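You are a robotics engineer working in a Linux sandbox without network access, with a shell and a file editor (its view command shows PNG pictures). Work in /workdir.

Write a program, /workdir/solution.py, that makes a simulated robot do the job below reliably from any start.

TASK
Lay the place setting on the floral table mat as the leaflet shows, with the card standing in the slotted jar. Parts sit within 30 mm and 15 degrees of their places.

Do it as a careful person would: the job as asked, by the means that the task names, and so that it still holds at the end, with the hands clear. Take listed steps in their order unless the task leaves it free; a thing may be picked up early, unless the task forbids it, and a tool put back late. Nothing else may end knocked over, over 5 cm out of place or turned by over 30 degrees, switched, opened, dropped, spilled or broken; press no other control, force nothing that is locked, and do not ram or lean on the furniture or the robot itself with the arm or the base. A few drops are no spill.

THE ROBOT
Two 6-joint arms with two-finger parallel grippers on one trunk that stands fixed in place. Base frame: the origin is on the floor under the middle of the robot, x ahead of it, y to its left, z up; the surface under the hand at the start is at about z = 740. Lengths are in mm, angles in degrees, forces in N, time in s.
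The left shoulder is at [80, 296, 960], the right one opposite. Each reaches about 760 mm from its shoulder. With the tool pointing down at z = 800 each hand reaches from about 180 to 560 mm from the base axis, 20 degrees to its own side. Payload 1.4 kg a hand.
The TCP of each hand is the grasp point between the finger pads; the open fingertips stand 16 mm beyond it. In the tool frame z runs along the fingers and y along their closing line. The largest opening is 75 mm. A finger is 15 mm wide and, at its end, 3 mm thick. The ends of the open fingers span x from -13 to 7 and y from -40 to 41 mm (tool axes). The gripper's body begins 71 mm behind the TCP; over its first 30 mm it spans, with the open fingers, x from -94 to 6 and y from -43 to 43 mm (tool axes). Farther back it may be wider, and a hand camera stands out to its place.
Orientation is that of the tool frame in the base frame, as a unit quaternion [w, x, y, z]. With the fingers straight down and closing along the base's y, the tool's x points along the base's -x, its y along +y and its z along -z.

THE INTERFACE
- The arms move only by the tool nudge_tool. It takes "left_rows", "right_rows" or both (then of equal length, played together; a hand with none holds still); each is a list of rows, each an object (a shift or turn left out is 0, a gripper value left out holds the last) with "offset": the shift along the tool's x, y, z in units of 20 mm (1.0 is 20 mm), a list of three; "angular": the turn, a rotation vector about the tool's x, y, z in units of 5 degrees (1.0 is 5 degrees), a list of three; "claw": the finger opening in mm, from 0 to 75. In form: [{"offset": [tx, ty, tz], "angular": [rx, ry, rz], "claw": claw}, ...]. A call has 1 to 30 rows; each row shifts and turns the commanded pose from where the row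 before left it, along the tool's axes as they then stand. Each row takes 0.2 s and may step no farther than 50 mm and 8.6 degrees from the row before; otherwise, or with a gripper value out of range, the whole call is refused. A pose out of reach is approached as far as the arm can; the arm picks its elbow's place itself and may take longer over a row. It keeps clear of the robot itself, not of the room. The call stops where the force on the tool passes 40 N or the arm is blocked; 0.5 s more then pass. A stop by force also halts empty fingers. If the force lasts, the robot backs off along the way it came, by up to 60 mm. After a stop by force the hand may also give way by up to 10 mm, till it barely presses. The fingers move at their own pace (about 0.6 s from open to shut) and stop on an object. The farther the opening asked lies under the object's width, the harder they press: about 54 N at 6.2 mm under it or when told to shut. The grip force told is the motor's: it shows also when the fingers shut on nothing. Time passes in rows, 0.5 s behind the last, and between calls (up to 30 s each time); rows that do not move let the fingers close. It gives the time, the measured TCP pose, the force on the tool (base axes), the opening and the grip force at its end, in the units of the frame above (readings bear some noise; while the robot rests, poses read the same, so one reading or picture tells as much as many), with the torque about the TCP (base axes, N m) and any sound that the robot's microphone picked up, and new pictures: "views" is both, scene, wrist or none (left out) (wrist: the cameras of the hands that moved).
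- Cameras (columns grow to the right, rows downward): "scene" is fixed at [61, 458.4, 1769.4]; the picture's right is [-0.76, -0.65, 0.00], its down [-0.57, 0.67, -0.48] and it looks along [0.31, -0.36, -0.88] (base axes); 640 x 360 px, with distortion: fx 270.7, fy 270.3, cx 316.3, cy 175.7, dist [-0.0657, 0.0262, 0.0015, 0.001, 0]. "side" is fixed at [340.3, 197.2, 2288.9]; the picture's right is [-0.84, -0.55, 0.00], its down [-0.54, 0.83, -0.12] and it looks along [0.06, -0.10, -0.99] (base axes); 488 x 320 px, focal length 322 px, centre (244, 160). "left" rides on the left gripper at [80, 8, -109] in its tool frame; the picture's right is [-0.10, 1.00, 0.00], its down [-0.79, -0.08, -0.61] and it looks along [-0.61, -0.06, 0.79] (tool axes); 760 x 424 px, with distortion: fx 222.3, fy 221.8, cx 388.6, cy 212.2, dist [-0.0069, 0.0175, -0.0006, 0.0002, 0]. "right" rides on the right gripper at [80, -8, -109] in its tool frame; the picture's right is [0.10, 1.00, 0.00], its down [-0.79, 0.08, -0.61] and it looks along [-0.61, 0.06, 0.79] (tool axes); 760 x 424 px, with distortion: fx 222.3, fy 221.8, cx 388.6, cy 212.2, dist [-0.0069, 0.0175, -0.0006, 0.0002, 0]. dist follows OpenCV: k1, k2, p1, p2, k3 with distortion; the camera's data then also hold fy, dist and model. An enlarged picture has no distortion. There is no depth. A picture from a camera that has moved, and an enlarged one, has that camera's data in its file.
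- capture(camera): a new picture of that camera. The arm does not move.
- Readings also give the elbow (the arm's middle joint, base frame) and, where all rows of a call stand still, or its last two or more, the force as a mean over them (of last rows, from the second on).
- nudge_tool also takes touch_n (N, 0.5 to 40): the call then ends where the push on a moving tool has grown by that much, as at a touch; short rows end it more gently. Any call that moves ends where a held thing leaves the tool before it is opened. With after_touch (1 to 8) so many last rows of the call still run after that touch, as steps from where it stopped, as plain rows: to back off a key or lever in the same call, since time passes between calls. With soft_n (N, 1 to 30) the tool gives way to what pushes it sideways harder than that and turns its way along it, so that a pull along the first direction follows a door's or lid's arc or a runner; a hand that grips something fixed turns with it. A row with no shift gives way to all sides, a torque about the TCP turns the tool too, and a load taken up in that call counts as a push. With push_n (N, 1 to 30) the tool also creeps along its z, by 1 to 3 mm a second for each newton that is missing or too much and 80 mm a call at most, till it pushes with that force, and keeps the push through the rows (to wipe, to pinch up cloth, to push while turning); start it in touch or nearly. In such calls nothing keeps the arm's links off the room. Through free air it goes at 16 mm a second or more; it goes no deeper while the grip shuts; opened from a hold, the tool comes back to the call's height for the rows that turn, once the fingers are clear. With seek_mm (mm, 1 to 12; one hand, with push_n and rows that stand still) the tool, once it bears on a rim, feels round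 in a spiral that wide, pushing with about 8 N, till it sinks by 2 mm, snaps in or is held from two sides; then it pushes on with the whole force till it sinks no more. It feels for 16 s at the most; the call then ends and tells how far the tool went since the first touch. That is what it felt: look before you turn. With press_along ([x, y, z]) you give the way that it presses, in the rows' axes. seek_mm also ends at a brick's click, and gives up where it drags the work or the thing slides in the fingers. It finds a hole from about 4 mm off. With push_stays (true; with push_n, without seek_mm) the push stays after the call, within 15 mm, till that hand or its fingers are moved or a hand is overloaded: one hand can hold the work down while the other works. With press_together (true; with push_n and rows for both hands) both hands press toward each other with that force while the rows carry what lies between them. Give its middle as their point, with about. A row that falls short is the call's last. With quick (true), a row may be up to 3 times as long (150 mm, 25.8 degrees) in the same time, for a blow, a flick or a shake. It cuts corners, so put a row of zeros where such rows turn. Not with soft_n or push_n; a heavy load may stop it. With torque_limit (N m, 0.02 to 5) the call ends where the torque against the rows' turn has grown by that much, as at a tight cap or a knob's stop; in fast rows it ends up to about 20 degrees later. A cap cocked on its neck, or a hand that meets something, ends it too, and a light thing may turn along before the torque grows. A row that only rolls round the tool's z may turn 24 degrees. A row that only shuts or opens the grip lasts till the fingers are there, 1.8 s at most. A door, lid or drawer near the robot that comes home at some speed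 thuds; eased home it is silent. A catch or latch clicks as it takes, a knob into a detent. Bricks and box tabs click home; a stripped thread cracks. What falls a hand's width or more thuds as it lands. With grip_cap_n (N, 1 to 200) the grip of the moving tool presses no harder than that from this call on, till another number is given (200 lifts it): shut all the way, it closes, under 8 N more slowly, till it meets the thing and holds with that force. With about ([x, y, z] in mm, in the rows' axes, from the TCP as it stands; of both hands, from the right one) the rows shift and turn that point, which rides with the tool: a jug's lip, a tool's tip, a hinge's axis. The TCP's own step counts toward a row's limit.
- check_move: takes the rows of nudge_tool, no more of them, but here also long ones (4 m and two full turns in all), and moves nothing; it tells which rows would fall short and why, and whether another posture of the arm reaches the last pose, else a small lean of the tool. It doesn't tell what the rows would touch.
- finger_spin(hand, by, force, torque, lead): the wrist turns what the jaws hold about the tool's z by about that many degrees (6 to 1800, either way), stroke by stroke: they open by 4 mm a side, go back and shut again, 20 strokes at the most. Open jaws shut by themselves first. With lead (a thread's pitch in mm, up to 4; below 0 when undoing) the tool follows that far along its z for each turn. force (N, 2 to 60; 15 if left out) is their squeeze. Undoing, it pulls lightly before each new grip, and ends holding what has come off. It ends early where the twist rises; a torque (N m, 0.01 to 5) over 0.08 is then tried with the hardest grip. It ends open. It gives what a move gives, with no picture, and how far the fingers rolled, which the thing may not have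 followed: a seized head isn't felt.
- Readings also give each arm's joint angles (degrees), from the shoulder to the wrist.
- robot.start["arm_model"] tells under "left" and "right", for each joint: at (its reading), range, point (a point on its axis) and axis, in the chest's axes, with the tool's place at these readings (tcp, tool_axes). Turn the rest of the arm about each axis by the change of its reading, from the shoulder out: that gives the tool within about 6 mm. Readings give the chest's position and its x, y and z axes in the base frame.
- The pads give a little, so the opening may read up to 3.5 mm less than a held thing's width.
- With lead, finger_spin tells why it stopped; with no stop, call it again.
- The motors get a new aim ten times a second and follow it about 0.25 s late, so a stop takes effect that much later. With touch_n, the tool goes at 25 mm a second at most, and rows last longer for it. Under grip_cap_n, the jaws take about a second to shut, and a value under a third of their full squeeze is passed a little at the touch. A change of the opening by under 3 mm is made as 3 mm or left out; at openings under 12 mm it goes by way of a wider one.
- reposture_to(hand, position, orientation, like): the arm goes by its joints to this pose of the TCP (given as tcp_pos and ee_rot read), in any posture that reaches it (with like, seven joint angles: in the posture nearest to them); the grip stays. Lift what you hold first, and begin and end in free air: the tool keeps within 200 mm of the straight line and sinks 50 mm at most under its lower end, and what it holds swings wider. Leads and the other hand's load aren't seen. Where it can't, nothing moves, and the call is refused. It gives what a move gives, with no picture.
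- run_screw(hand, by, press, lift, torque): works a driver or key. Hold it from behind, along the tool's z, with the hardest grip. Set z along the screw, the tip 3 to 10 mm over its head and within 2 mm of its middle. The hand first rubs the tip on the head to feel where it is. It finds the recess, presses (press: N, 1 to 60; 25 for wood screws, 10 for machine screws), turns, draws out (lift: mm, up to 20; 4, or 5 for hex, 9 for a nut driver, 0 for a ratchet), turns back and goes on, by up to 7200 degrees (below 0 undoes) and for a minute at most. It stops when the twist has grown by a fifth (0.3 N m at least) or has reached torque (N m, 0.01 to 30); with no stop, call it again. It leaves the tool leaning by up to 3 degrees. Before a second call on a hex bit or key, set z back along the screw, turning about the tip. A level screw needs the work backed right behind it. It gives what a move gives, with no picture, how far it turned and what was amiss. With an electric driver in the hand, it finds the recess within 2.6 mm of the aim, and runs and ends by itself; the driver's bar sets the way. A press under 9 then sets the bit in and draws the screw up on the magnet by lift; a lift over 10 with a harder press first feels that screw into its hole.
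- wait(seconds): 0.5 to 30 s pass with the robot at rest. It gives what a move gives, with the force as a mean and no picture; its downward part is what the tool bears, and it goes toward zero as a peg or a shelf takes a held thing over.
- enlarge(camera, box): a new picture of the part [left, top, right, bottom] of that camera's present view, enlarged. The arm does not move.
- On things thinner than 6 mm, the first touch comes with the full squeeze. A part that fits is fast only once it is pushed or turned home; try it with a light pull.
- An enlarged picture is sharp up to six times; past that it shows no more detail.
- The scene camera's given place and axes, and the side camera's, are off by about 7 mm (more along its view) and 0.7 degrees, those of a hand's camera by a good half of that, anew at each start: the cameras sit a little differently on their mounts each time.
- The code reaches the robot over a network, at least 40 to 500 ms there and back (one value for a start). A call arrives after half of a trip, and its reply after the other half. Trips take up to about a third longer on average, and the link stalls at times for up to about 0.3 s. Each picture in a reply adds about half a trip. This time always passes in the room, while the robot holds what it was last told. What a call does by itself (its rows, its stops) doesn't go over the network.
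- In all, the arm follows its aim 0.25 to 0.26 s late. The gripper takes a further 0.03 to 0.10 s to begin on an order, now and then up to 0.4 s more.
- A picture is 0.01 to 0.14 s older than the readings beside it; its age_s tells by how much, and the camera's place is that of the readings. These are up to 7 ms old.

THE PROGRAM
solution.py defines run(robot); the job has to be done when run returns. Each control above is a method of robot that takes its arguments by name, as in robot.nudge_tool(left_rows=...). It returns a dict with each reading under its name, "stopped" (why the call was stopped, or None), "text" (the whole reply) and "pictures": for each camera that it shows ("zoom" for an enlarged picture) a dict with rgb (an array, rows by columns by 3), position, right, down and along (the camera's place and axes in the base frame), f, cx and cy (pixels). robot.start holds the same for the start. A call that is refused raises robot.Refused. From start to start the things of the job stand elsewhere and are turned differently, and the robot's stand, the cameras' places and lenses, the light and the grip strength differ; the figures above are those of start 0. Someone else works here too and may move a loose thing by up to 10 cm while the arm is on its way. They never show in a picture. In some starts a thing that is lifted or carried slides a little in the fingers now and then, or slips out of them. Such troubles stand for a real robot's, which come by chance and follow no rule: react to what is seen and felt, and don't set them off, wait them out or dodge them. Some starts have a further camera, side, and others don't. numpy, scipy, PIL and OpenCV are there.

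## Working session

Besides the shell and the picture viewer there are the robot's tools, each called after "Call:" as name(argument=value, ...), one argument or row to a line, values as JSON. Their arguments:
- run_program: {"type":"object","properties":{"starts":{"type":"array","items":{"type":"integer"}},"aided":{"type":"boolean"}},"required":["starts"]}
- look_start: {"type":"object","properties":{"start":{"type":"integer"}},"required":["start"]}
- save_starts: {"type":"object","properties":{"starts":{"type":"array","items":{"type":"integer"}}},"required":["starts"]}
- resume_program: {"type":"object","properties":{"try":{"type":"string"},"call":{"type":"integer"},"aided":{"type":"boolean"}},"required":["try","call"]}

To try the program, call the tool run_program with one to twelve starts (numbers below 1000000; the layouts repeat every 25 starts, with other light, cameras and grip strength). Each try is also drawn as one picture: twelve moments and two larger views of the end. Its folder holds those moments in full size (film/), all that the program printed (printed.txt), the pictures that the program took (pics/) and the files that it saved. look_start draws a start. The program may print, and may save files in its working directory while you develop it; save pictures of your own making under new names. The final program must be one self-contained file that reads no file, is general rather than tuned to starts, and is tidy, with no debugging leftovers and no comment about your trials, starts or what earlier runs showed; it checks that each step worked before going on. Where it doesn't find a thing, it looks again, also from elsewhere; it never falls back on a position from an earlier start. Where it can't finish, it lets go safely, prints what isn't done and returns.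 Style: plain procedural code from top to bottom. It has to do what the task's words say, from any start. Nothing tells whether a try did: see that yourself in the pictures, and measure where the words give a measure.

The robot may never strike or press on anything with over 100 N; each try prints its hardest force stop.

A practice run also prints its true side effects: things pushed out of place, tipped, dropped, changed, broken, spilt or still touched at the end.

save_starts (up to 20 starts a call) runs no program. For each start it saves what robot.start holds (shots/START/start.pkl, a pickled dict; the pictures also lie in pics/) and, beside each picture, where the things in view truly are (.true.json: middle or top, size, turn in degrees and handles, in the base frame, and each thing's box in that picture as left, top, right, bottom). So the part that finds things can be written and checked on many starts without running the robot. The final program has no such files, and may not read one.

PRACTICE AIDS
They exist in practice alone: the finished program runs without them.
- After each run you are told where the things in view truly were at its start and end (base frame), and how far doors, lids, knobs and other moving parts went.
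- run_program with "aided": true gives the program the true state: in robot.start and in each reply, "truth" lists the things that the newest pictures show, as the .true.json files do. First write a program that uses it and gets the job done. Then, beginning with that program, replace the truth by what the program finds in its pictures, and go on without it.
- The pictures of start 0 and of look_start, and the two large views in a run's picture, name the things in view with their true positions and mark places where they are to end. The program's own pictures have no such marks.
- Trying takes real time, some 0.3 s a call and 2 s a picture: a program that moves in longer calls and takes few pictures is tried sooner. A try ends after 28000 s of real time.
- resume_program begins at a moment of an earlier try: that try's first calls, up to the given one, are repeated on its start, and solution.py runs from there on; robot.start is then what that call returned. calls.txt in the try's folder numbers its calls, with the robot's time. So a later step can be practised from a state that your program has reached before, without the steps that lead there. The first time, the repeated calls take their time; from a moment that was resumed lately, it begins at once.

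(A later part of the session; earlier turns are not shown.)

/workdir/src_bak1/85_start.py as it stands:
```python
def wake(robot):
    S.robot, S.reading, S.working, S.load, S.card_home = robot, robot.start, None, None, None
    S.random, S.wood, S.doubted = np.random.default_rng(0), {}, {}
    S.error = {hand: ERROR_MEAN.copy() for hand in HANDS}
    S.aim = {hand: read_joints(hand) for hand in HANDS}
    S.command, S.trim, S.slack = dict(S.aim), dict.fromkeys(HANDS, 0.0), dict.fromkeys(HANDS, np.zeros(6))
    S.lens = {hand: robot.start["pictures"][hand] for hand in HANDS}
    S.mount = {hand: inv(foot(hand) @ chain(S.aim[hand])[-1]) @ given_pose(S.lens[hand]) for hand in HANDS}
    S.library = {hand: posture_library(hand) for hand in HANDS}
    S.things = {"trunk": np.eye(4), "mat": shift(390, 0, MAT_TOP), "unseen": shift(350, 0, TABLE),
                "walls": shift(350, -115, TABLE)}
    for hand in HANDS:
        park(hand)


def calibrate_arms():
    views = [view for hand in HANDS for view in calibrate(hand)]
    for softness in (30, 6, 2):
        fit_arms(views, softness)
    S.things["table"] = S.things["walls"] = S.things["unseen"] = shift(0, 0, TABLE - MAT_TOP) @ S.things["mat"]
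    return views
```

```bash
cd /workdir && cat src/70_handle.py src/80_clear.py
```

```text
# ---------------------------------------------------------------- taking and setting down

def holding(move):
    low, high = HELD_WIDTHS[move.name]
    return low < opening_now(move.hand) < high


def come_to(move):
    """Bring the open hand to just before the part and correct its aim. False if the part is not where it was."""
    hand, name = move.hand, move.name
    before, opening = joints_for(hand, backed(name, move.take)), opening_for(name, S.things[name])
    if not travel(hand, before, opening):
        park(hand)
        if not travel(hand, before, opening):
            return False
    settle(hand)
    found = glance(name, S.things[name], 4) if name in PATTERNS else None
    if found is None:
        return True
    if found.score < LIKELY or apart(found.pose, S.things[name]) > 15:
        first_doubt = name not in S.doubted or apart(S.doubted[name], S.things[name]) > 10
        S.doubted[name] = S.things[name]
        return not first_doubt
    if name not in PLATES:
        move.take = shift(*(found.pose @ move.come - move.take)[:3, 3]) @ move.take
        glide(hand, backed(name, move.take), trim=S.trim[hand])
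    return True


def take(move):
    """Close the fingers on the part. False, with the hand open and drawn back, if they do not hold it."""
    hand, name = move.hand, move.name
    reached = glide(hand, move.take, 8, trim=S.trim[hand]) and (name != "card" or settle(hand, 3, 2))
    reached = reached and norm(aim_miss(hand)[:3]) < 12
    if name == "card":
        move.hold = shift(0, 0, (tool_now(hand) - move.take)[2, 3]) @ move.hold
    if reached and name in CUTLERY:
        beneath = apply(S.things[name], [move.hold[:3, 3] * (1, 0, 0)])[0]
        press = np.clip(PRESS - (beneath[2] - ground(beneath)), 3, PRESS)
        glide(hand, shift(0, 0, -press) @ move.take, 2, trim=S.trim[hand], opening=20)
    if reached:
        set_fingers(hand, 0)
    if not (reached and holding(move)):
        draw_back(hand, name, move.take)
        return False
    del S.things[name]
    S.load = SimpleNamespace(hand=hand, name=name, pose=inv(move.hold))
    return True


def draw_back(hand, name, tool):
    set_fingers(hand, opening_for(name, S.things[name]))
    glide(hand, backed(name, tool), 7, trim=S.trim[hand])


def let_go(hand):
    """Open the hand where it is and draw it back; the part is believed to be on what lies below."""
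    name = S.load.name
    S.things[name] = put_on_support(name, tool_now(hand) @ S.load.pose)
    S.load = None
    if MASS[name] > 0.1:
        stay(hand, 3, S.trim[hand])
    draw_back(hand, name, true_tool(hand, S.aim[hand]))


def carry(move):
    """Take up the held part's weight, lift it and bring it over its goal. False if that does not work."""
    hand = move.hand
    corners = [true_tool(hand, S.aim[hand]), *move.lift]
    if hasattr(move, "block"):
        S.block_home, S.things["block"] = block_home(), move.block
    lift = np.concatenate([corners[:1]] * 3 + [between(a, b, 7) for a, b in zip(corners, corners[1:])])
    if follow(hand, np.vstack([joints_for(hand, lift), move.way])) and norm(aim_miss(hand)[:3]) < 20:
        return holding(move)
    for _ in range(3):
        if not holding(move):
            return False
        if travel(hand, move.way[-1]):
            return holding(move)
        follow(hand, paced(joint_line(S.aim[hand], raised(hand, S.aim[hand], 15))))
    return False


def set_down(move):
    """Lower the held part to its goal. False if something holds it up."""
    settle(move.hand, 3)
    glide(move.hand, move.leave, 4, trim=S.trim[move.hand])
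    return (tool_now(move.hand) - move.leave)[2, 3] < (7 if move.name in ("glass", "jar") else 18)


def lower_card(move, sideways):
    """Lower the card over the slot, so far to one side. Returns how high it stays above its seat."""
    hand = move.hand
    seated = final_poses("card")[0][0] @ shift(sideways, 0, 0) @ move.hold
    glide(hand, shift(0, 0, 22) @ seated, 6, trim=S.trim[hand])
    for _ in range(5):
        if abs(aim_miss(hand)[1]) < 0.8 and norm(aim_miss(hand)[:3]) < 3:
            break
        settle(hand, 0, 1)
    glide(hand, shift(0, 0, -3) @ seated, 2, trim=S.trim[hand])
    return (tool_now(hand) - seated)[2, 3]


def slot_card(move):
    """Find the jar's slot from beside it and lower the card in, trying to either side until it sinks."""
    hand, heights = move.hand, {}
    glide(hand, shift(0, 0, LIFT) @ move.leave @ shift(0, -25 * SIDE[hand], 0))
    found = glance("jar", S.things["jar"], 3, [hand])
    if found and found.score > LIKELY:
        S.things["jar"] = found.pose
    else:
        locate("jar")
        travel(hand, joints_for(hand, shift(0, 0, LIFT) @ final_poses("card")[0][0] @ move.hold))
    for sideways in (0, 2, -2, 4, -4, 1, -1, 3, -3, 6, -6, 8, -8):
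        heights[sideways] = lower_card(move, sideways)
        if heights[sideways] < max(6, np.median(list(heights.values())) - 7):
            return True
        glide(hand, shift(0, 0, 25) @ true_tool(hand, S.aim[hand]), 6, trim=S.trim[hand])
        lowest = min(heights, key=heights.get)
        if heights[lowest] < np.median(list(heights.values())) - 7:
            if lower_card(move, lowest) < heights[lowest] + 3:
                return True
            glide(hand, shift(0, 0, 25) @ true_tool(hand, S.aim[hand]), 6, trim=S.trim[hand])
    return False


def put_back(move):
    """Return the held part to where it was taken."""
    if travel(move.hand, joints_for(move.hand, move.lift[-1])):
        for tool in (*move.lift[-2::-1], move.take):
            glide(move.hand, tool, 4)


def carry_out(move):
    """Make one move. The hand ends empty, and the part is believed to be where the hand left or lost it."""
    if not come_to(move) or not take(move):
        return
    arrived = False
    try:
        arrived = carry(move) and (slot_card if move.name == "card" else set_down)(move)
    finally:
        if not arrived and holding(move):
            put_back(move)
        let_go(move.hand)


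# ---------------------------------------------------------------- making room

AWKWARD = 80.0


def set_aside(name, poses):
    """Move a part that is in the way to one of these poses. False if there is no such move."""
    move = plan_move(name, poses, apart(poses, S.things[name]) / 30, 1) if len(poses) else None
    if move:
        carry_out(move)
        locate(name)
    return move is not None


def push_block(move):
    hand, name = move.hand, move.name
    S.block_home = block_home()
    if come_to(move):
        if glide(hand, move.take, 8, trim=S.trim[hand], opening=PUSH_OPENINGS[name]):
            glide(hand, move.leave, 3, trim=S.trim[hand])
        believe(name, move.goal @ inv(S.things["block"]) @ S.things[name])
        glide(hand, backed(name, move.clear), 7, trim=S.trim[hand])
    if name == "card":
        locate(name)


def push_block_aside(name):
    """Push the block along a free way, and one by which it can go back, if that makes a part much easier to take."""
    present, block = dict(S.things), S.things["block"]
    best, least = None, take_costs(name, grasps(name)).min() - 25
    for along in np.outer((35, 45, 60, 75, 90, 110), (1, -1)).ravel():
        goal = block @ shift(0, along, 0)
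        gaps = block_gaps(block, goal)
        if gaps.min() > min(gaps[0] - 2, 5) and plan_push("card", goal, block) and (move := plan_push("card", block, goal)):
            believe("card", goal @ inv(block) @ S.things["card"])
            cost = take_costs(name, grasps(name)).min() + abs(along) / 5
            S.things = dict(present)
            if cost < least:
                best, least = move, cost
    if best:
        push_block(best)
    return best is not None


def return_block():
    """Push the block back to where it stood, with its card or without."""
    for _ in range(4):
        block = S.things["block"]
        if S.things["card"][2, 3] > TABLE + 20:
            moves = (plan_push("block", block, block_home() @ shift(beyond, 0, 0)) for beyond in (4, -8, -20) if astray(block))
        else:
            along = (inv(block) @ block_home())[1, 3]
            moves = (plan_push("card", block, block @ shift(0, share * along, 0)) for share in (1, 0.8, 0.6) if abs(along) > 25)
        move = next(filter(None, moves), None)
        if move is None:
            break
        push_block(move)


def make_room(name, waiting, cost):
    """Shift a waiting thing that keeps the hand from a much better move of a part. False if there is none."""
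    if "card" in waiting and apart(S.things["card"], S.things[name]) < 300 and S.shifted.count((name, "card")) < 2:
        locate("card")
        if push_block_aside(name):
            S.shifted.append((name, "card"))
            return True
    present, loose = S.things, [other for other in waiting if other != "card" and (name, other) not in S.shifted]
    S.things = {other: pose for other, pose in present.items() if other not in loose}
    move = plan_move(name, *final_poses(name)) if loose else None
    S.things = present
    if move is None or move.cost > cost - 30:
        return False
    tools = np.array([move.take, move.leave])
    joints = joints_for(move.hand, np.concatenate([tools, backed(name, tools), shift(0, 0, LIFT) @ tools]))
    centres, radii = arm_balls(move.hand, joints, OPENINGS[name])
    centres, radii = centres.reshape(-1, 3), np.tile(radii, len(joints))
    other = min(loose, key=lambda other: room_distance(centres, [other], radii).min())
    S.shifted.append((name, other))
    locate(other)
    poses = spare_poses(other)
    return set_aside(other, poses[(distance_to(other, apply(inv(poses), centres)) - radii).min(-1) > 15])
```

```bash
cd /workdir && cat src/85_start.py src/90_task.py src/55_find.py
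```

```text
def wake(robot):
    S.robot, S.reading, S.working, S.load, S.block_home = robot, robot.start, None, None, None
    S.random, S.wood, S.doubted, S.shifted = np.random.default_rng(0), {}, {}, []
    S.error = {hand: ERROR_MEAN.copy() for hand in HANDS}
    S.aim = {hand: read_joints(hand) for hand in HANDS}
    S.command, S.trim, S.slack = dict(S.aim), dict.fromkeys(HANDS, 0.0), dict.fromkeys(HANDS, np.zeros(6))
    S.lens = {hand: robot.start["pictures"][hand] for hand in HANDS}
    S.mount = {hand: inv(foot(hand) @ chain(S.aim[hand])[-1]) @ given_pose(S.lens[hand]) for hand in HANDS}
    S.library = {hand: posture_library(hand) for hand in HANDS}
    S.things = {"trunk": np.eye(4), "mat": shift(390, 0, MAT_TOP), "unseen": shift(350, 0, TABLE),
                "walls": shift(350, -115, TABLE)}
    for hand in HANDS:
        park(hand)


def calibrate_arms():
    views = [view for hand in HANDS for view in calibrate(hand)]
    for softness in (30, 6, 2):
        fit_arms(views, softness)
    S.things["table"] = S.things["walls"] = S.things["unseen"] = shift(0, 0, TABLE - MAT_TOP) @ S.things["mat"]
    return views


# ---------------------------------------------------------------- the job

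def is_laid(name):
    pose, place = S.things[name], place_of(name)
    turned = wrap(yaw_of(pose) - yaw_of(place), 360 if name in CUTLERY else 180) if name in TURNS else 0
    return apart(pose, place) < 21 and abs(turned) < 9 and abs((pose - place)[2, 3]) < 8


def lay(name):
    """Bring a part to its place, in as many moves as it takes."""
    most = steps = 1 if name == "card" else 3
    for _ in range(10):
        locate(name)
        if name == "card":
            return_block()
        if apart(S.things[name], place_of(name)) < 120:
            check_mat()
        if is_laid(name):
            return
        for beneath in STANDS.get(name, ()):
            if beneath in PLACES and not is_laid(beneath):
                raise Unfinished(f"the {name} has to wait for the {beneath}")
        waiting = [other for other in PLACES if other != name and not is_laid(other)]
        blocking = in_the_way(name, place_of(name), waiting, 8) if name != "card" else []
        if blocking:
            locate(blocking[0])
            if not set_aside(blocking[0], spare_poses(blocking[0])):
                raise Unfinished(f"the {blocking[0]} is in the way of the {name} and cannot be moved")
            continue
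        move = plan_move(name, *final_poses(name), steps)
        if (move is None or move.cost > AWKWARD) and make_room(name, waiting, move.cost if move else np.inf):
            continue
        if move is None:
            raise Unfinished(f"the arms find no way to move the {name}")
        carry_out(move)
        steps = most if move.last else max(steps - 1, 2)
    raise Unfinished(f"the {name} does not come to lie in its place")


def out_of_place():
    """The parts that a new look does not show in their places. A card that stands in its place vouches for the jar."""
    views, missing = mat_views(), []
    for name in list(PLACES)[::-1]:
        if name == "jar" and "card" not in missing:
            continue
        found = fit(name, S.things[name], views, 4)
        plain = name != "card" and found.score > SURE and apart(found.pose, S.things[name]) < 8
        if not (is_laid(name) and (plain or confirm(name) and is_laid(name))):
            missing.insert(0, name)
    return missing


def run(robot):
    missing = list(PLACES)
    wake(robot)
    try:
        calibrate_arms()
        survey()
        for _ in range(3):
            for name in missing:
                try:
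                    lay(name)
                except Unfinished as reason:
                    print(reason)
            missing = out_of_place()
            if not missing:
                break
    except Unfinished as reason:
        print(reason)
    for hand in HANDS:
        park(hand)
    print("Not done: " + ", ".join(missing) if missing else "The place setting is laid.")
# ---------------------------------------------------------------- keeping track of things

LIKELY, SURE, PLAIN = 0.3, 0.42, 0.56


def hand_for(pose):
    """The hand that looks at a place."""
    return S.working if S.working and abs(pose[1, 3]) < 130 else HANDS[int(pose[1, 3] < 0)]


def believe(name, pose):
    """Note where a thing is, and with it the stand that it must be on."""
    S.things[name] = pose
    if name in PLATES and pose[2, 3] > TABLE + 20:
        S.things[name.replace("plate", "riser")] = shift(0, 0, -30) @ pose
    if name == "card" and pose[2, 3] < TABLE + 20:
        S.things["block"] = shift(0, 0, -7) @ pose


def mistaken(name, found, views):
    """Whether what was found as the fork is rather the spoon, or the other way round."""
    return name in CUTLERY and fit(CUTLERY[name == "spoon"], found.pose, views, 2, 10).score > found.score + 0.03


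def confirm(name, known=True):
    """Look closely at a thing where it is believed to be, and put the belief right. False if it is not there.
    A poorer fit will do for a known thing that shows just where it is expected."""
    for _ in range(2):
        believed, views, fits = S.things[name], [], []
        for _ in range(4):
            view = look_at(hand_for(believed), name, views)
            views += [view] if view else []
            fits = search(name, views, believed[:2, 3], 50) if len(views) >= 2 else []
            fits = [found for found in fits if not mistaken(name, found, views)]
            if len(views) >= 2 and (not fits or fits[0].seen > 0.7 and not LIKELY < fits[0].score < SURE):
                break
        if not fits or fits[0].score < (LIKELY if known and apart(fits[0].pose, believed) < 8 else SURE):
            return False
        believe(name, fits[0].pose)
        if apart(believed, fits[0].pose) < 25:
            break
    return True


def pick_out(name, views, centre, reach, closely):
    """Search the views for a thing and note where it is. False if it is not in them."""
    before = dict(S.things)
    S.things.pop(name, None)
    for found in search(name, views, centre, reach):
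        believe(name, found.pose)
        if found.score > PLAIN and not closely or found.score > LIKELY and confirm(name, False):
            return True
    S.things = before
    return False


def find_anywhere(name, views, closely):
    """Search the whole table for a thing, with new views from elsewhere for as long as it does not show."""
    centre, reach = (S.things["mat"][:2, 3] + (270, 0), 160) if name == "leaflet" else (S.things["table"][:2, 3], 900)
    for _ in range(3):
        if views and pick_out(name, views, centre, reach, closely):
            return
        views = [view for hand in HANDS for view in sweep(hand, table_points(hand), 4)]
    raise Unfinished(f"the {name} is not to be found")


def locate(name):
    """Make sure where a thing is now: where it was, near there, or anywhere."""
    if not confirm(name):
        believed = S.things[name]
        views = sweep(hand_for(believed), believed[:3, 3] + grid(*[np.arange(-180, 181, 60)] * 2, [0]), 3)
        if not pick_out(name, views, believed[:2, 3], 200, True):
            find_anywhere(name, [], True)


def glance(name, pose, reach, hands=HANDS):
    """Fit a thing near a pose in new pictures of those cameras that see it from where they are; None if none does."""
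    points = apply(pose, PATTERNS[name].points[::5])
    views = [take_view(hand, outline(name, pose, 25)) for hand in hands
             if sight(hand, true_camera(hand, read_joints(hand))[None], points).mean() > 0.06]
    found = fit(name, pose, views, reach) if views else None
    return found if found and found.seen > 0.3 else None


def mat_views():
    """Wide views of the mat; if they show it moved, the belief is put right."""
    mat = S.things["mat"]
    points = apply(mat, grid(np.arange(-170, 171, 68), np.arange(-225, 226, 75), [0]))
    views = sweep(S.working or "left", points, 3)
    for found in search("mat", views, mat[:2, 3], 130)[:1]:
        if found.score > SURE and norm(apply(found.pose @ inv(mat), points) - points, axis=1).max() > 9:
            S.things["mat"] = found.pose
    return views


def check_mat():
    found = glance("mat", S.things["mat"], 4, [S.working or "left"])
    if found and (found.score < SURE or apart(found.pose, S.things["mat"]) > 8):
        mat_views()


def survey():
    """Find everything on the table."""
    views = []
    for hand in HANDS[::-1]:
        views += sweep(hand, table_points(hand), 5)
        S.wood[hand] = learn_wood([view for view in views if view.hand == hand])
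    for name in ("leaflet", *PLATES, "bowl", "glass", "rest", "jar", "card"):
        find_anywhere(name, views, False)
    del S.things["unseen"]
    for name in CUTLERY:
        find_anywhere(name, views, True)
```

```bash
cd /workdir && cat src/40_camera.py src/45_look.py
```

```text
# ---------------------------------------------------------------- cameras

def given_pose(picture):
    pose = shift(*picture["position"])
    pose[:3, :3] = Rotation.from_matrix(np.c_[picture["right"], picture["down"], picture["along"]]).as_matrix()
    return pose


def to_pixels(lens, local):
    """Pixel coordinates of points given in the camera's frame."""
    depth = np.maximum(local[..., 2], 1.0)
    x, y = np.clip(local[..., 0] / depth, -3, 3), np.clip(local[..., 1] / depth, -3, 3)
    k1, k2, p1, p2, k3 = lens.get("dist", np.zeros(5))
    r2 = x * x + y * y
    gain = 1 + r2 * (k1 + r2 * (k2 + r2 * k3))
    u = x * gain + 2 * p1 * x * y + p2 * (r2 + 2 * x * x)
    v = y * gain + 2 * p2 * x * y + p1 * (r2 + 2 * y * y)
    return np.stack([lens["cx"] + lens["f"] * u, lens["cy"] + lens.get("fy", lens["f"]) * v], -1)


def project(view, points):
    return to_pixels(view.lens, (points - view.pose[:3, 3]) @ view.pose[:3, :3])


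def free_mask(hand, lens, opening):
    """Which pixels the hand's own fingers and body leave free."""
    mask = np.ones(lens["rgb"].shape[:2], np.uint8)
    mount = inv(from_vector(S.error[hand][12:18]) @ S.mount[hand])
    fingers = [finger_points(opening, side) for side in (-1, 1)]
    parts = [finger[finger[:, 0] > -45] for finger in fingers] + [finger[finger[:, 2] < -35] for finger in fingers]
    for part in parts + [grid((-94, 8), (-46, 46), (-62, -87)), grid((-73, -15), (-29, 29), (-87, -125))]:
        padded = (part[:, None] + grid(*[(-1.5, 1.5)] * 3)).reshape(-1, 3)
        cv2.fillConvexPoly(mask, cv2.convexHull(to_pixels(lens, apply(mount, padded)).astype(np.int32)), 0)
    return mask


def in_mask(mask, pixels):
    u, v = np.rint(pixels[..., 0]).astype(int), np.rint(pixels[..., 1]).astype(int)
    inside = (u > 1) & (v > 1) & (u < mask.shape[1] - 2) & (v < mask.shape[0] - 2)
    return inside & (mask[np.where(inside, v, 0), np.where(inside, u, 0)] > 0)


def take_view(hand, points=None):
    """A picture from the hand's camera, enlarged round the points if there are any."""
    if points is None:
        lens = S.robot.capture(camera=hand)["pictures"][hand]
    else:
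        size = np.array(S.lens[hand]["rgb"].shape[1::-1])
        pixels = np.clip(to_pixels(S.lens[hand], apply(inv(true_camera(hand, read_joints(hand))), points)), 0, size)
        half = size * np.clip((np.ptp(pixels, axis=0) / size).max(), 1 / 6, 1) / 2
        centre = np.clip((pixels.min(0) + pixels.max(0)) / 2, half, size - half)
        box = np.r_[centre - half, centre + half].round().astype(int).tolist()
        lens = S.robot.enlarge(camera=hand, box=box)["pictures"]["zoom"]
    joints = solve_joints(inv(foot(hand)) @ given_pose(lens) @ inv(S.mount[hand]))
    return SimpleNamespace(hand=hand, lens=lens, rgb=lens["rgb"].astype(np.float32), joints=joints,
                           pose=true_camera(hand, joints), free=free_mask(hand, lens, opening_now(hand)))


def sample(image, pixels):
    """Values of an image at pixel coordinates of shape (rows, columns, 2)."""
    return cv2.remap(image, pixels.astype(np.float32), None, cv2.INTER_LINEAR, borderMode=cv2.BORDER_REPLICATE)


def posture_library(hand):
    """A spread of postures from which to pick the ones to look from."""
    random = np.random.default_rng(0)
    joints = random.uniform([-85, -25, 44, 0, -60, -112], [85, 75, 135, 0, 60, 112], (60000, 6))
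    joints[:, 3] = random.uniform(105, 195, len(joints)) - joints[:, 1] - joints[:, 2]
    joints = joints[joint_margin(hand, joints) > 0]
    tool = (foot(hand) @ chain(joints)[-1])[:, :3, 3]
    return joints[(tool[:, 2] > TABLE + 70) & (tool[:, 0] > 170) & (tool[:, 1] * SIDE[hand] > -200)]


def in_sight(hand, cameras, points):
    """For each camera pose, which of the points are in its picture and not behind the hand."""
    pixels = to_pixels(S.lens[hand], apply(inv(cameras), points))
    mask = cv2.erode(free_mask(hand, S.lens[hand], opening_now(hand)), np.ones((15, 15)), borderValue=0)
    mask[:, :70] = mask[:, -70:] = 0
    return in_mask(mask, pixels)


def go_to_cheapest(hand, cost):
    """Travel to the cheapest posture of the library that is clear and can be reached."""
    for batch in np.split(np.argsort(cost)[:1500], 5):
        postures = S.library[hand][batch[np.isfinite(cost[batch])]]
        for joints in postures[clearance(hand, postures, opening_now(hand), S.things) > 20][:3]:
            if travel(hand, joints):
                return True
    return False


# ---------------------------------------------------------------- calibration on the mat

def mat_border(half):
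    """Points along a rectangle in the mat's frame, and their outward normals."""
    points, normals = [], []
    for axis in (0, 1):
        for sign in (-1, 1):
            for t in np.linspace(-0.94, 0.94, 24):
                points.append(np.r_[np.roll([sign, t], axis) * half, 0])
                normals.append(np.r_[np.roll([sign, 0], axis), 0])
    return np.array(points), np.array(normals, float)


def paleness(view):
    """High on white and blue, low on wood and on dark things."""
    return np.log(view.rgb[..., 2] + 30)


def locate_mat(view):
    """Coarse search for the mat together with the wrist's offsets, by the mat's pale edge."""
    step = 5.0
    xs, ys = np.arange(60, 760, step), np.arange(-520, 520, step)
    floor = grid(xs, ys, [MAT_TOP]).reshape(len(xs), len(ys), 3)
    kernel = np.zeros(2 * (MAT_HALF / step).astype(int) + 9, np.float32)
    kernel[:], kernel[4:-4, 4:-4], kernel[8:-8, 8:-8] = -1, 1, 0
    pale = cv2.GaussianBlur(paleness(view), (0, 0), 1.5)
    level = np.percentile(pale[view.free > 0], 90) - 0.35
    best = -np.inf
    for offsets in grid(*[(-6, -3, 0, 3, 6)] * 3):
        error = S.error[view.hand] + np.r_[0, 0, 0, offsets, np.zeros(16)]
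        view.pose = true_camera(view.hand, view.joints, error)
        pixels = project(view, floor)
        top = np.clip(sample(pale, pixels) - level, -0.15, 0.15) * in_mask(view.free, pixels)
        score = cv2.filter2D(top.astype(np.float32), -1, kernel, borderType=cv2.BORDER_CONSTANT)
        if score.max() > best:
            best, found = score.max(), (error, floor.reshape(-1, 3)[score.argmax()])
    return found


def find_mat_line(view, mat, window):
    """Rays through the mat's blue border line, and the border points and normals that they belong to."""
    points, normals = mat_border(MAT_LINE)
    steps = np.arange(-window - 15, window + 15.1, 0.25)
    pixels = project(view, apply(mat, points[:, None] + normals[:, None] * steps[:, None]))
    red, pale = sample(np.log(view.rgb[..., 0] + 30), pixels), sample(paleness(view), pixels)
    line = np.minimum(red[:, 40:-80], red[:, 80:-40]) - red[:, 60:-60]
    line = np.minimum(line, 0.5) * (pale[:, 36:-84] - pale[:, 120:] > 0.15) * in_mask(view.free, pixels[:, 120:])
    line *= in_mask(view.free, pixels[:, 36:-84])
    near = np.abs(np.arange(line.shape[1]) - line.argmax(1)[:, None]) <= 14
    weight = np.clip(line - line.max(1, keepdims=True) / 2, 0, None) * near
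    found = np.flatnonzero(line.max(1) > 0.06)
    offsets = (weight[found] @ steps[60:-60]) / weight[found].sum(1)
    rays = apply(inv(view.pose) @ mat, points[found] + normals[found] * offsets[:, None])
    return rays / norm(rays, axis=1, keepdims=True), points[found], normals[found]


def line_misses(camera, mat, rays, points, normals):
    """By how much each ray passes the border line, in mm at a standard range."""
    local = inv(mat) @ camera
    planes = np.cross(points - local[:3, 3], normals[:, [1, 0, 2]] * (1, -1, 0))
    return 300 * ((rays @ local[:3, :3].T) * planes).sum(1) / norm(planes, axis=1)


def fit_arms(views, softness):
    """Fit the errors of the arms that took the views, and the mat's pose, to the border line."""
    hands = sorted({view.hand for view in views})

    def residuals(x):
        mat = standing(x[0], x[1], MAT_TOP, x[2])
        parts = [x[2:3] / 3]
        for hand, error in zip(hands, np.split(x[3:], len(hands))):
            own = [view for view in views if view.hand == hand]
            cameras = true_camera(hand, np.array([view.joints for view in own]), error)
            miss = np.concatenate([line_misses(camera, mat, *view.line) for view, camera in zip(own, cameras)])
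            parts += [(error - ERROR_MEAN) / ERROR_SPREAD, 0.4 * miss / (1 + (miss / softness) ** 2) ** 0.35]
        return np.concatenate(parts)

    mat = S.things["mat"]
    start = np.concatenate([mat[:2, 3], [yaw_of(mat)]] + [S.error[hand] for hand in hands])
    x = least_squares(residuals, start, x_scale=np.r_[10, 10, 1, np.tile(ERROR_SPREAD, len(hands))], max_nfev=6).x
    S.error.update(zip(hands, np.split(x[3:], len(hands))))
    S.things["mat"] = standing(x[0], x[1], MAT_TOP, x[2])
    for view in views:
        view.pose = true_camera(view.hand, view.joints)


def add_calibration_view(view, views):
    """Refit with one more view. False, with nothing changed, if the border line was not found in it."""
    before = dict(S.error), S.things["mat"]
    if not views:
        S.error[view.hand], centre = locate_mat(view)
        S.things["mat"] = shift(*centre)
    view.pose = true_camera(view.hand, view.joints)
    for window, softness in ((22, 6), (6, 2)):
        view.line = find_mat_line(view, S.things["mat"], window)
        fit_arms(views + [view], softness)
    if (np.abs(line_misses(view.pose, S.things["mat"], *view.line)) < 2.5).sum() < 35:
        S.error, S.things["mat"] = before
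        return False
    views.append(view)
    return True


def calibrate(hand):
    """Look at the mat from postures that differ as much as they can, and fit the arm's errors. Returns the views."""
    used, views = [], []
    postures = S.library[hand]
    while len(views) < 8:
        if len(used) >= 14:
            raise Unfinished(f"the {hand} camera does not find the mat")
        if len(views) < 3:
            cameras = true_camera(hand, postures)
            border = apply(S.things["mat"], mat_border(MAT_HALF * (1.05 if views else 1.25))[0][::4])
            share = in_sight(hand, cameras, border).mean(-1)
            steepness = (cameras[:, 2, 3] - MAT_TOP) / norm(cameras[:, :3, 3] - S.things["mat"][:3, 3], axis=1)
        novelty = np.min([norm((postures - old) * [1.5, 1, 1, 1.2, 1.2, 0.6], axis=1) for old in used] or [0], axis=0)
        cost = -250 * np.minimum(share, 0.8 if views else 1) - 100 * np.minimum(steepness, 0.85 if views else 1)
        cost -= np.minimum(novelty, 30 + 25 * len(views))
        if not go_to_cheapest(hand, cost):
            raise Unfinished(f"the {hand} arm cannot get a view of the mat")
        used.append(S.aim[hand])
        add_calibration_view(take_view(hand), views)
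    return views


# ---------------------------------------------------------------- looking

def sight(hand, cameras, points):
    """How well each camera pose shows each point: from 0 where it does not to 1 from steep above and close by."""
    rays = cameras[:, None, :3, 3] - points
    distance = norm(rays, axis=-1)
    steepness = np.clip(rays[..., 2] / distance / 0.85, 0, 1)
    return in_sight(hand, cameras, points) * steepness ** 2 * np.minimum(300 / distance, 1) * np.minimum(distance / 190, 1)


def hidden(eyes, points, names):
    """Which points the named things hide from each eye."""
    rays = eyes[..., None, :] - points
    rays /= norm(rays, axis=-1, keepdims=True)
    steps = np.r_[6:70:7, 70:330:20]
    return room_distance(points[:, None] + rays[..., None, :] * steps[:, None], names).min(-1) < 2


def sweep(hand, points, count):
    """Wide views from high up that between them show the points well."""
    cameras = true_camera(hand, S.library[hand])
    lowest = np.minimum(cameras[:, 2, 3] - 30, true_tool(hand, S.library[hand])[:, 2, 3])
    high = np.flatnonzero(lowest > TABLE + 135)
    chosen = S.random.choice(high, len(high) // 3, replace=False)
    quality = sight(hand, cameras[chosen], points) ** 2
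    need, views = np.ones(len(points)), []
    for _ in range(count):
        cost = np.full(len(cameras), np.inf)
        cost[chosen] = -quality @ need
        for view in views:
            cost[chosen] *= np.minimum(norm(cameras[chosen, :3, 3] - view.pose[:3, 3], axis=1) / 120, 1)
        if go_to_cheapest(hand, cost):
            views.append(take_view(hand))
            need *= 1 - 0.8 * sight(hand, views[-1].pose[None], points)[0] ** 2
    return views


def outline(name, pose, margin):
    """The corners of the box round a thing, widened by the margin."""
    low, high = bounds(name)
    return apply(pose, grid(*zip(low - (margin, margin, 0), high + (margin, margin, 0))))


def look_at(hand, name, earlier):
    """An enlarged view of a thing, from another side than the earlier views; None if the arm finds no place for it."""
    postures = S.library[hand]
    cameras = true_camera(hand, postures)
    points = apply(S.things[name], surface_points(name))
    points = points[::1 + len(points) // 16]
    centre = points.mean(0)
    cost = 150 * (1 - sight(hand, cameras, points).mean(-1)) + norm(postures - S.aim[hand], axis=1) / 15
    cost += S.random.uniform(0, 6, len(cost))
    rays = cameras[:, :3, 3] - centre
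    if name == "card":
        cost += 200 * np.maximum(0.6 - np.abs(rays @ S.things[name][:3, 0]) / norm(rays, axis=1), 0)
    for view in earlier:
        old = view.pose[:3, 3] - centre
        cost += 2 * np.maximum(32 - np.degrees(np.arccos(np.clip(rays @ old / norm(rays, axis=1) / norm(old), -1, 1))), 0)
    best = np.argsort(cost)[:300]
    blocked = hidden(cameras[best, :3, 3], points, screens(name)).mean(-1)
    cost[best] += 100 * blocked - 100
    return take_view(hand, outline(name, S.things[name], 25)) if go_to_cheapest(hand, cost) else None


def table_points(hand):
    """Points over the half of the table that is on this hand's side."""
    return apply(S.things["table"], grid(np.arange(-170, 451, 77), SIDE[hand] * np.arange(100, 601, 83), [20]))
```

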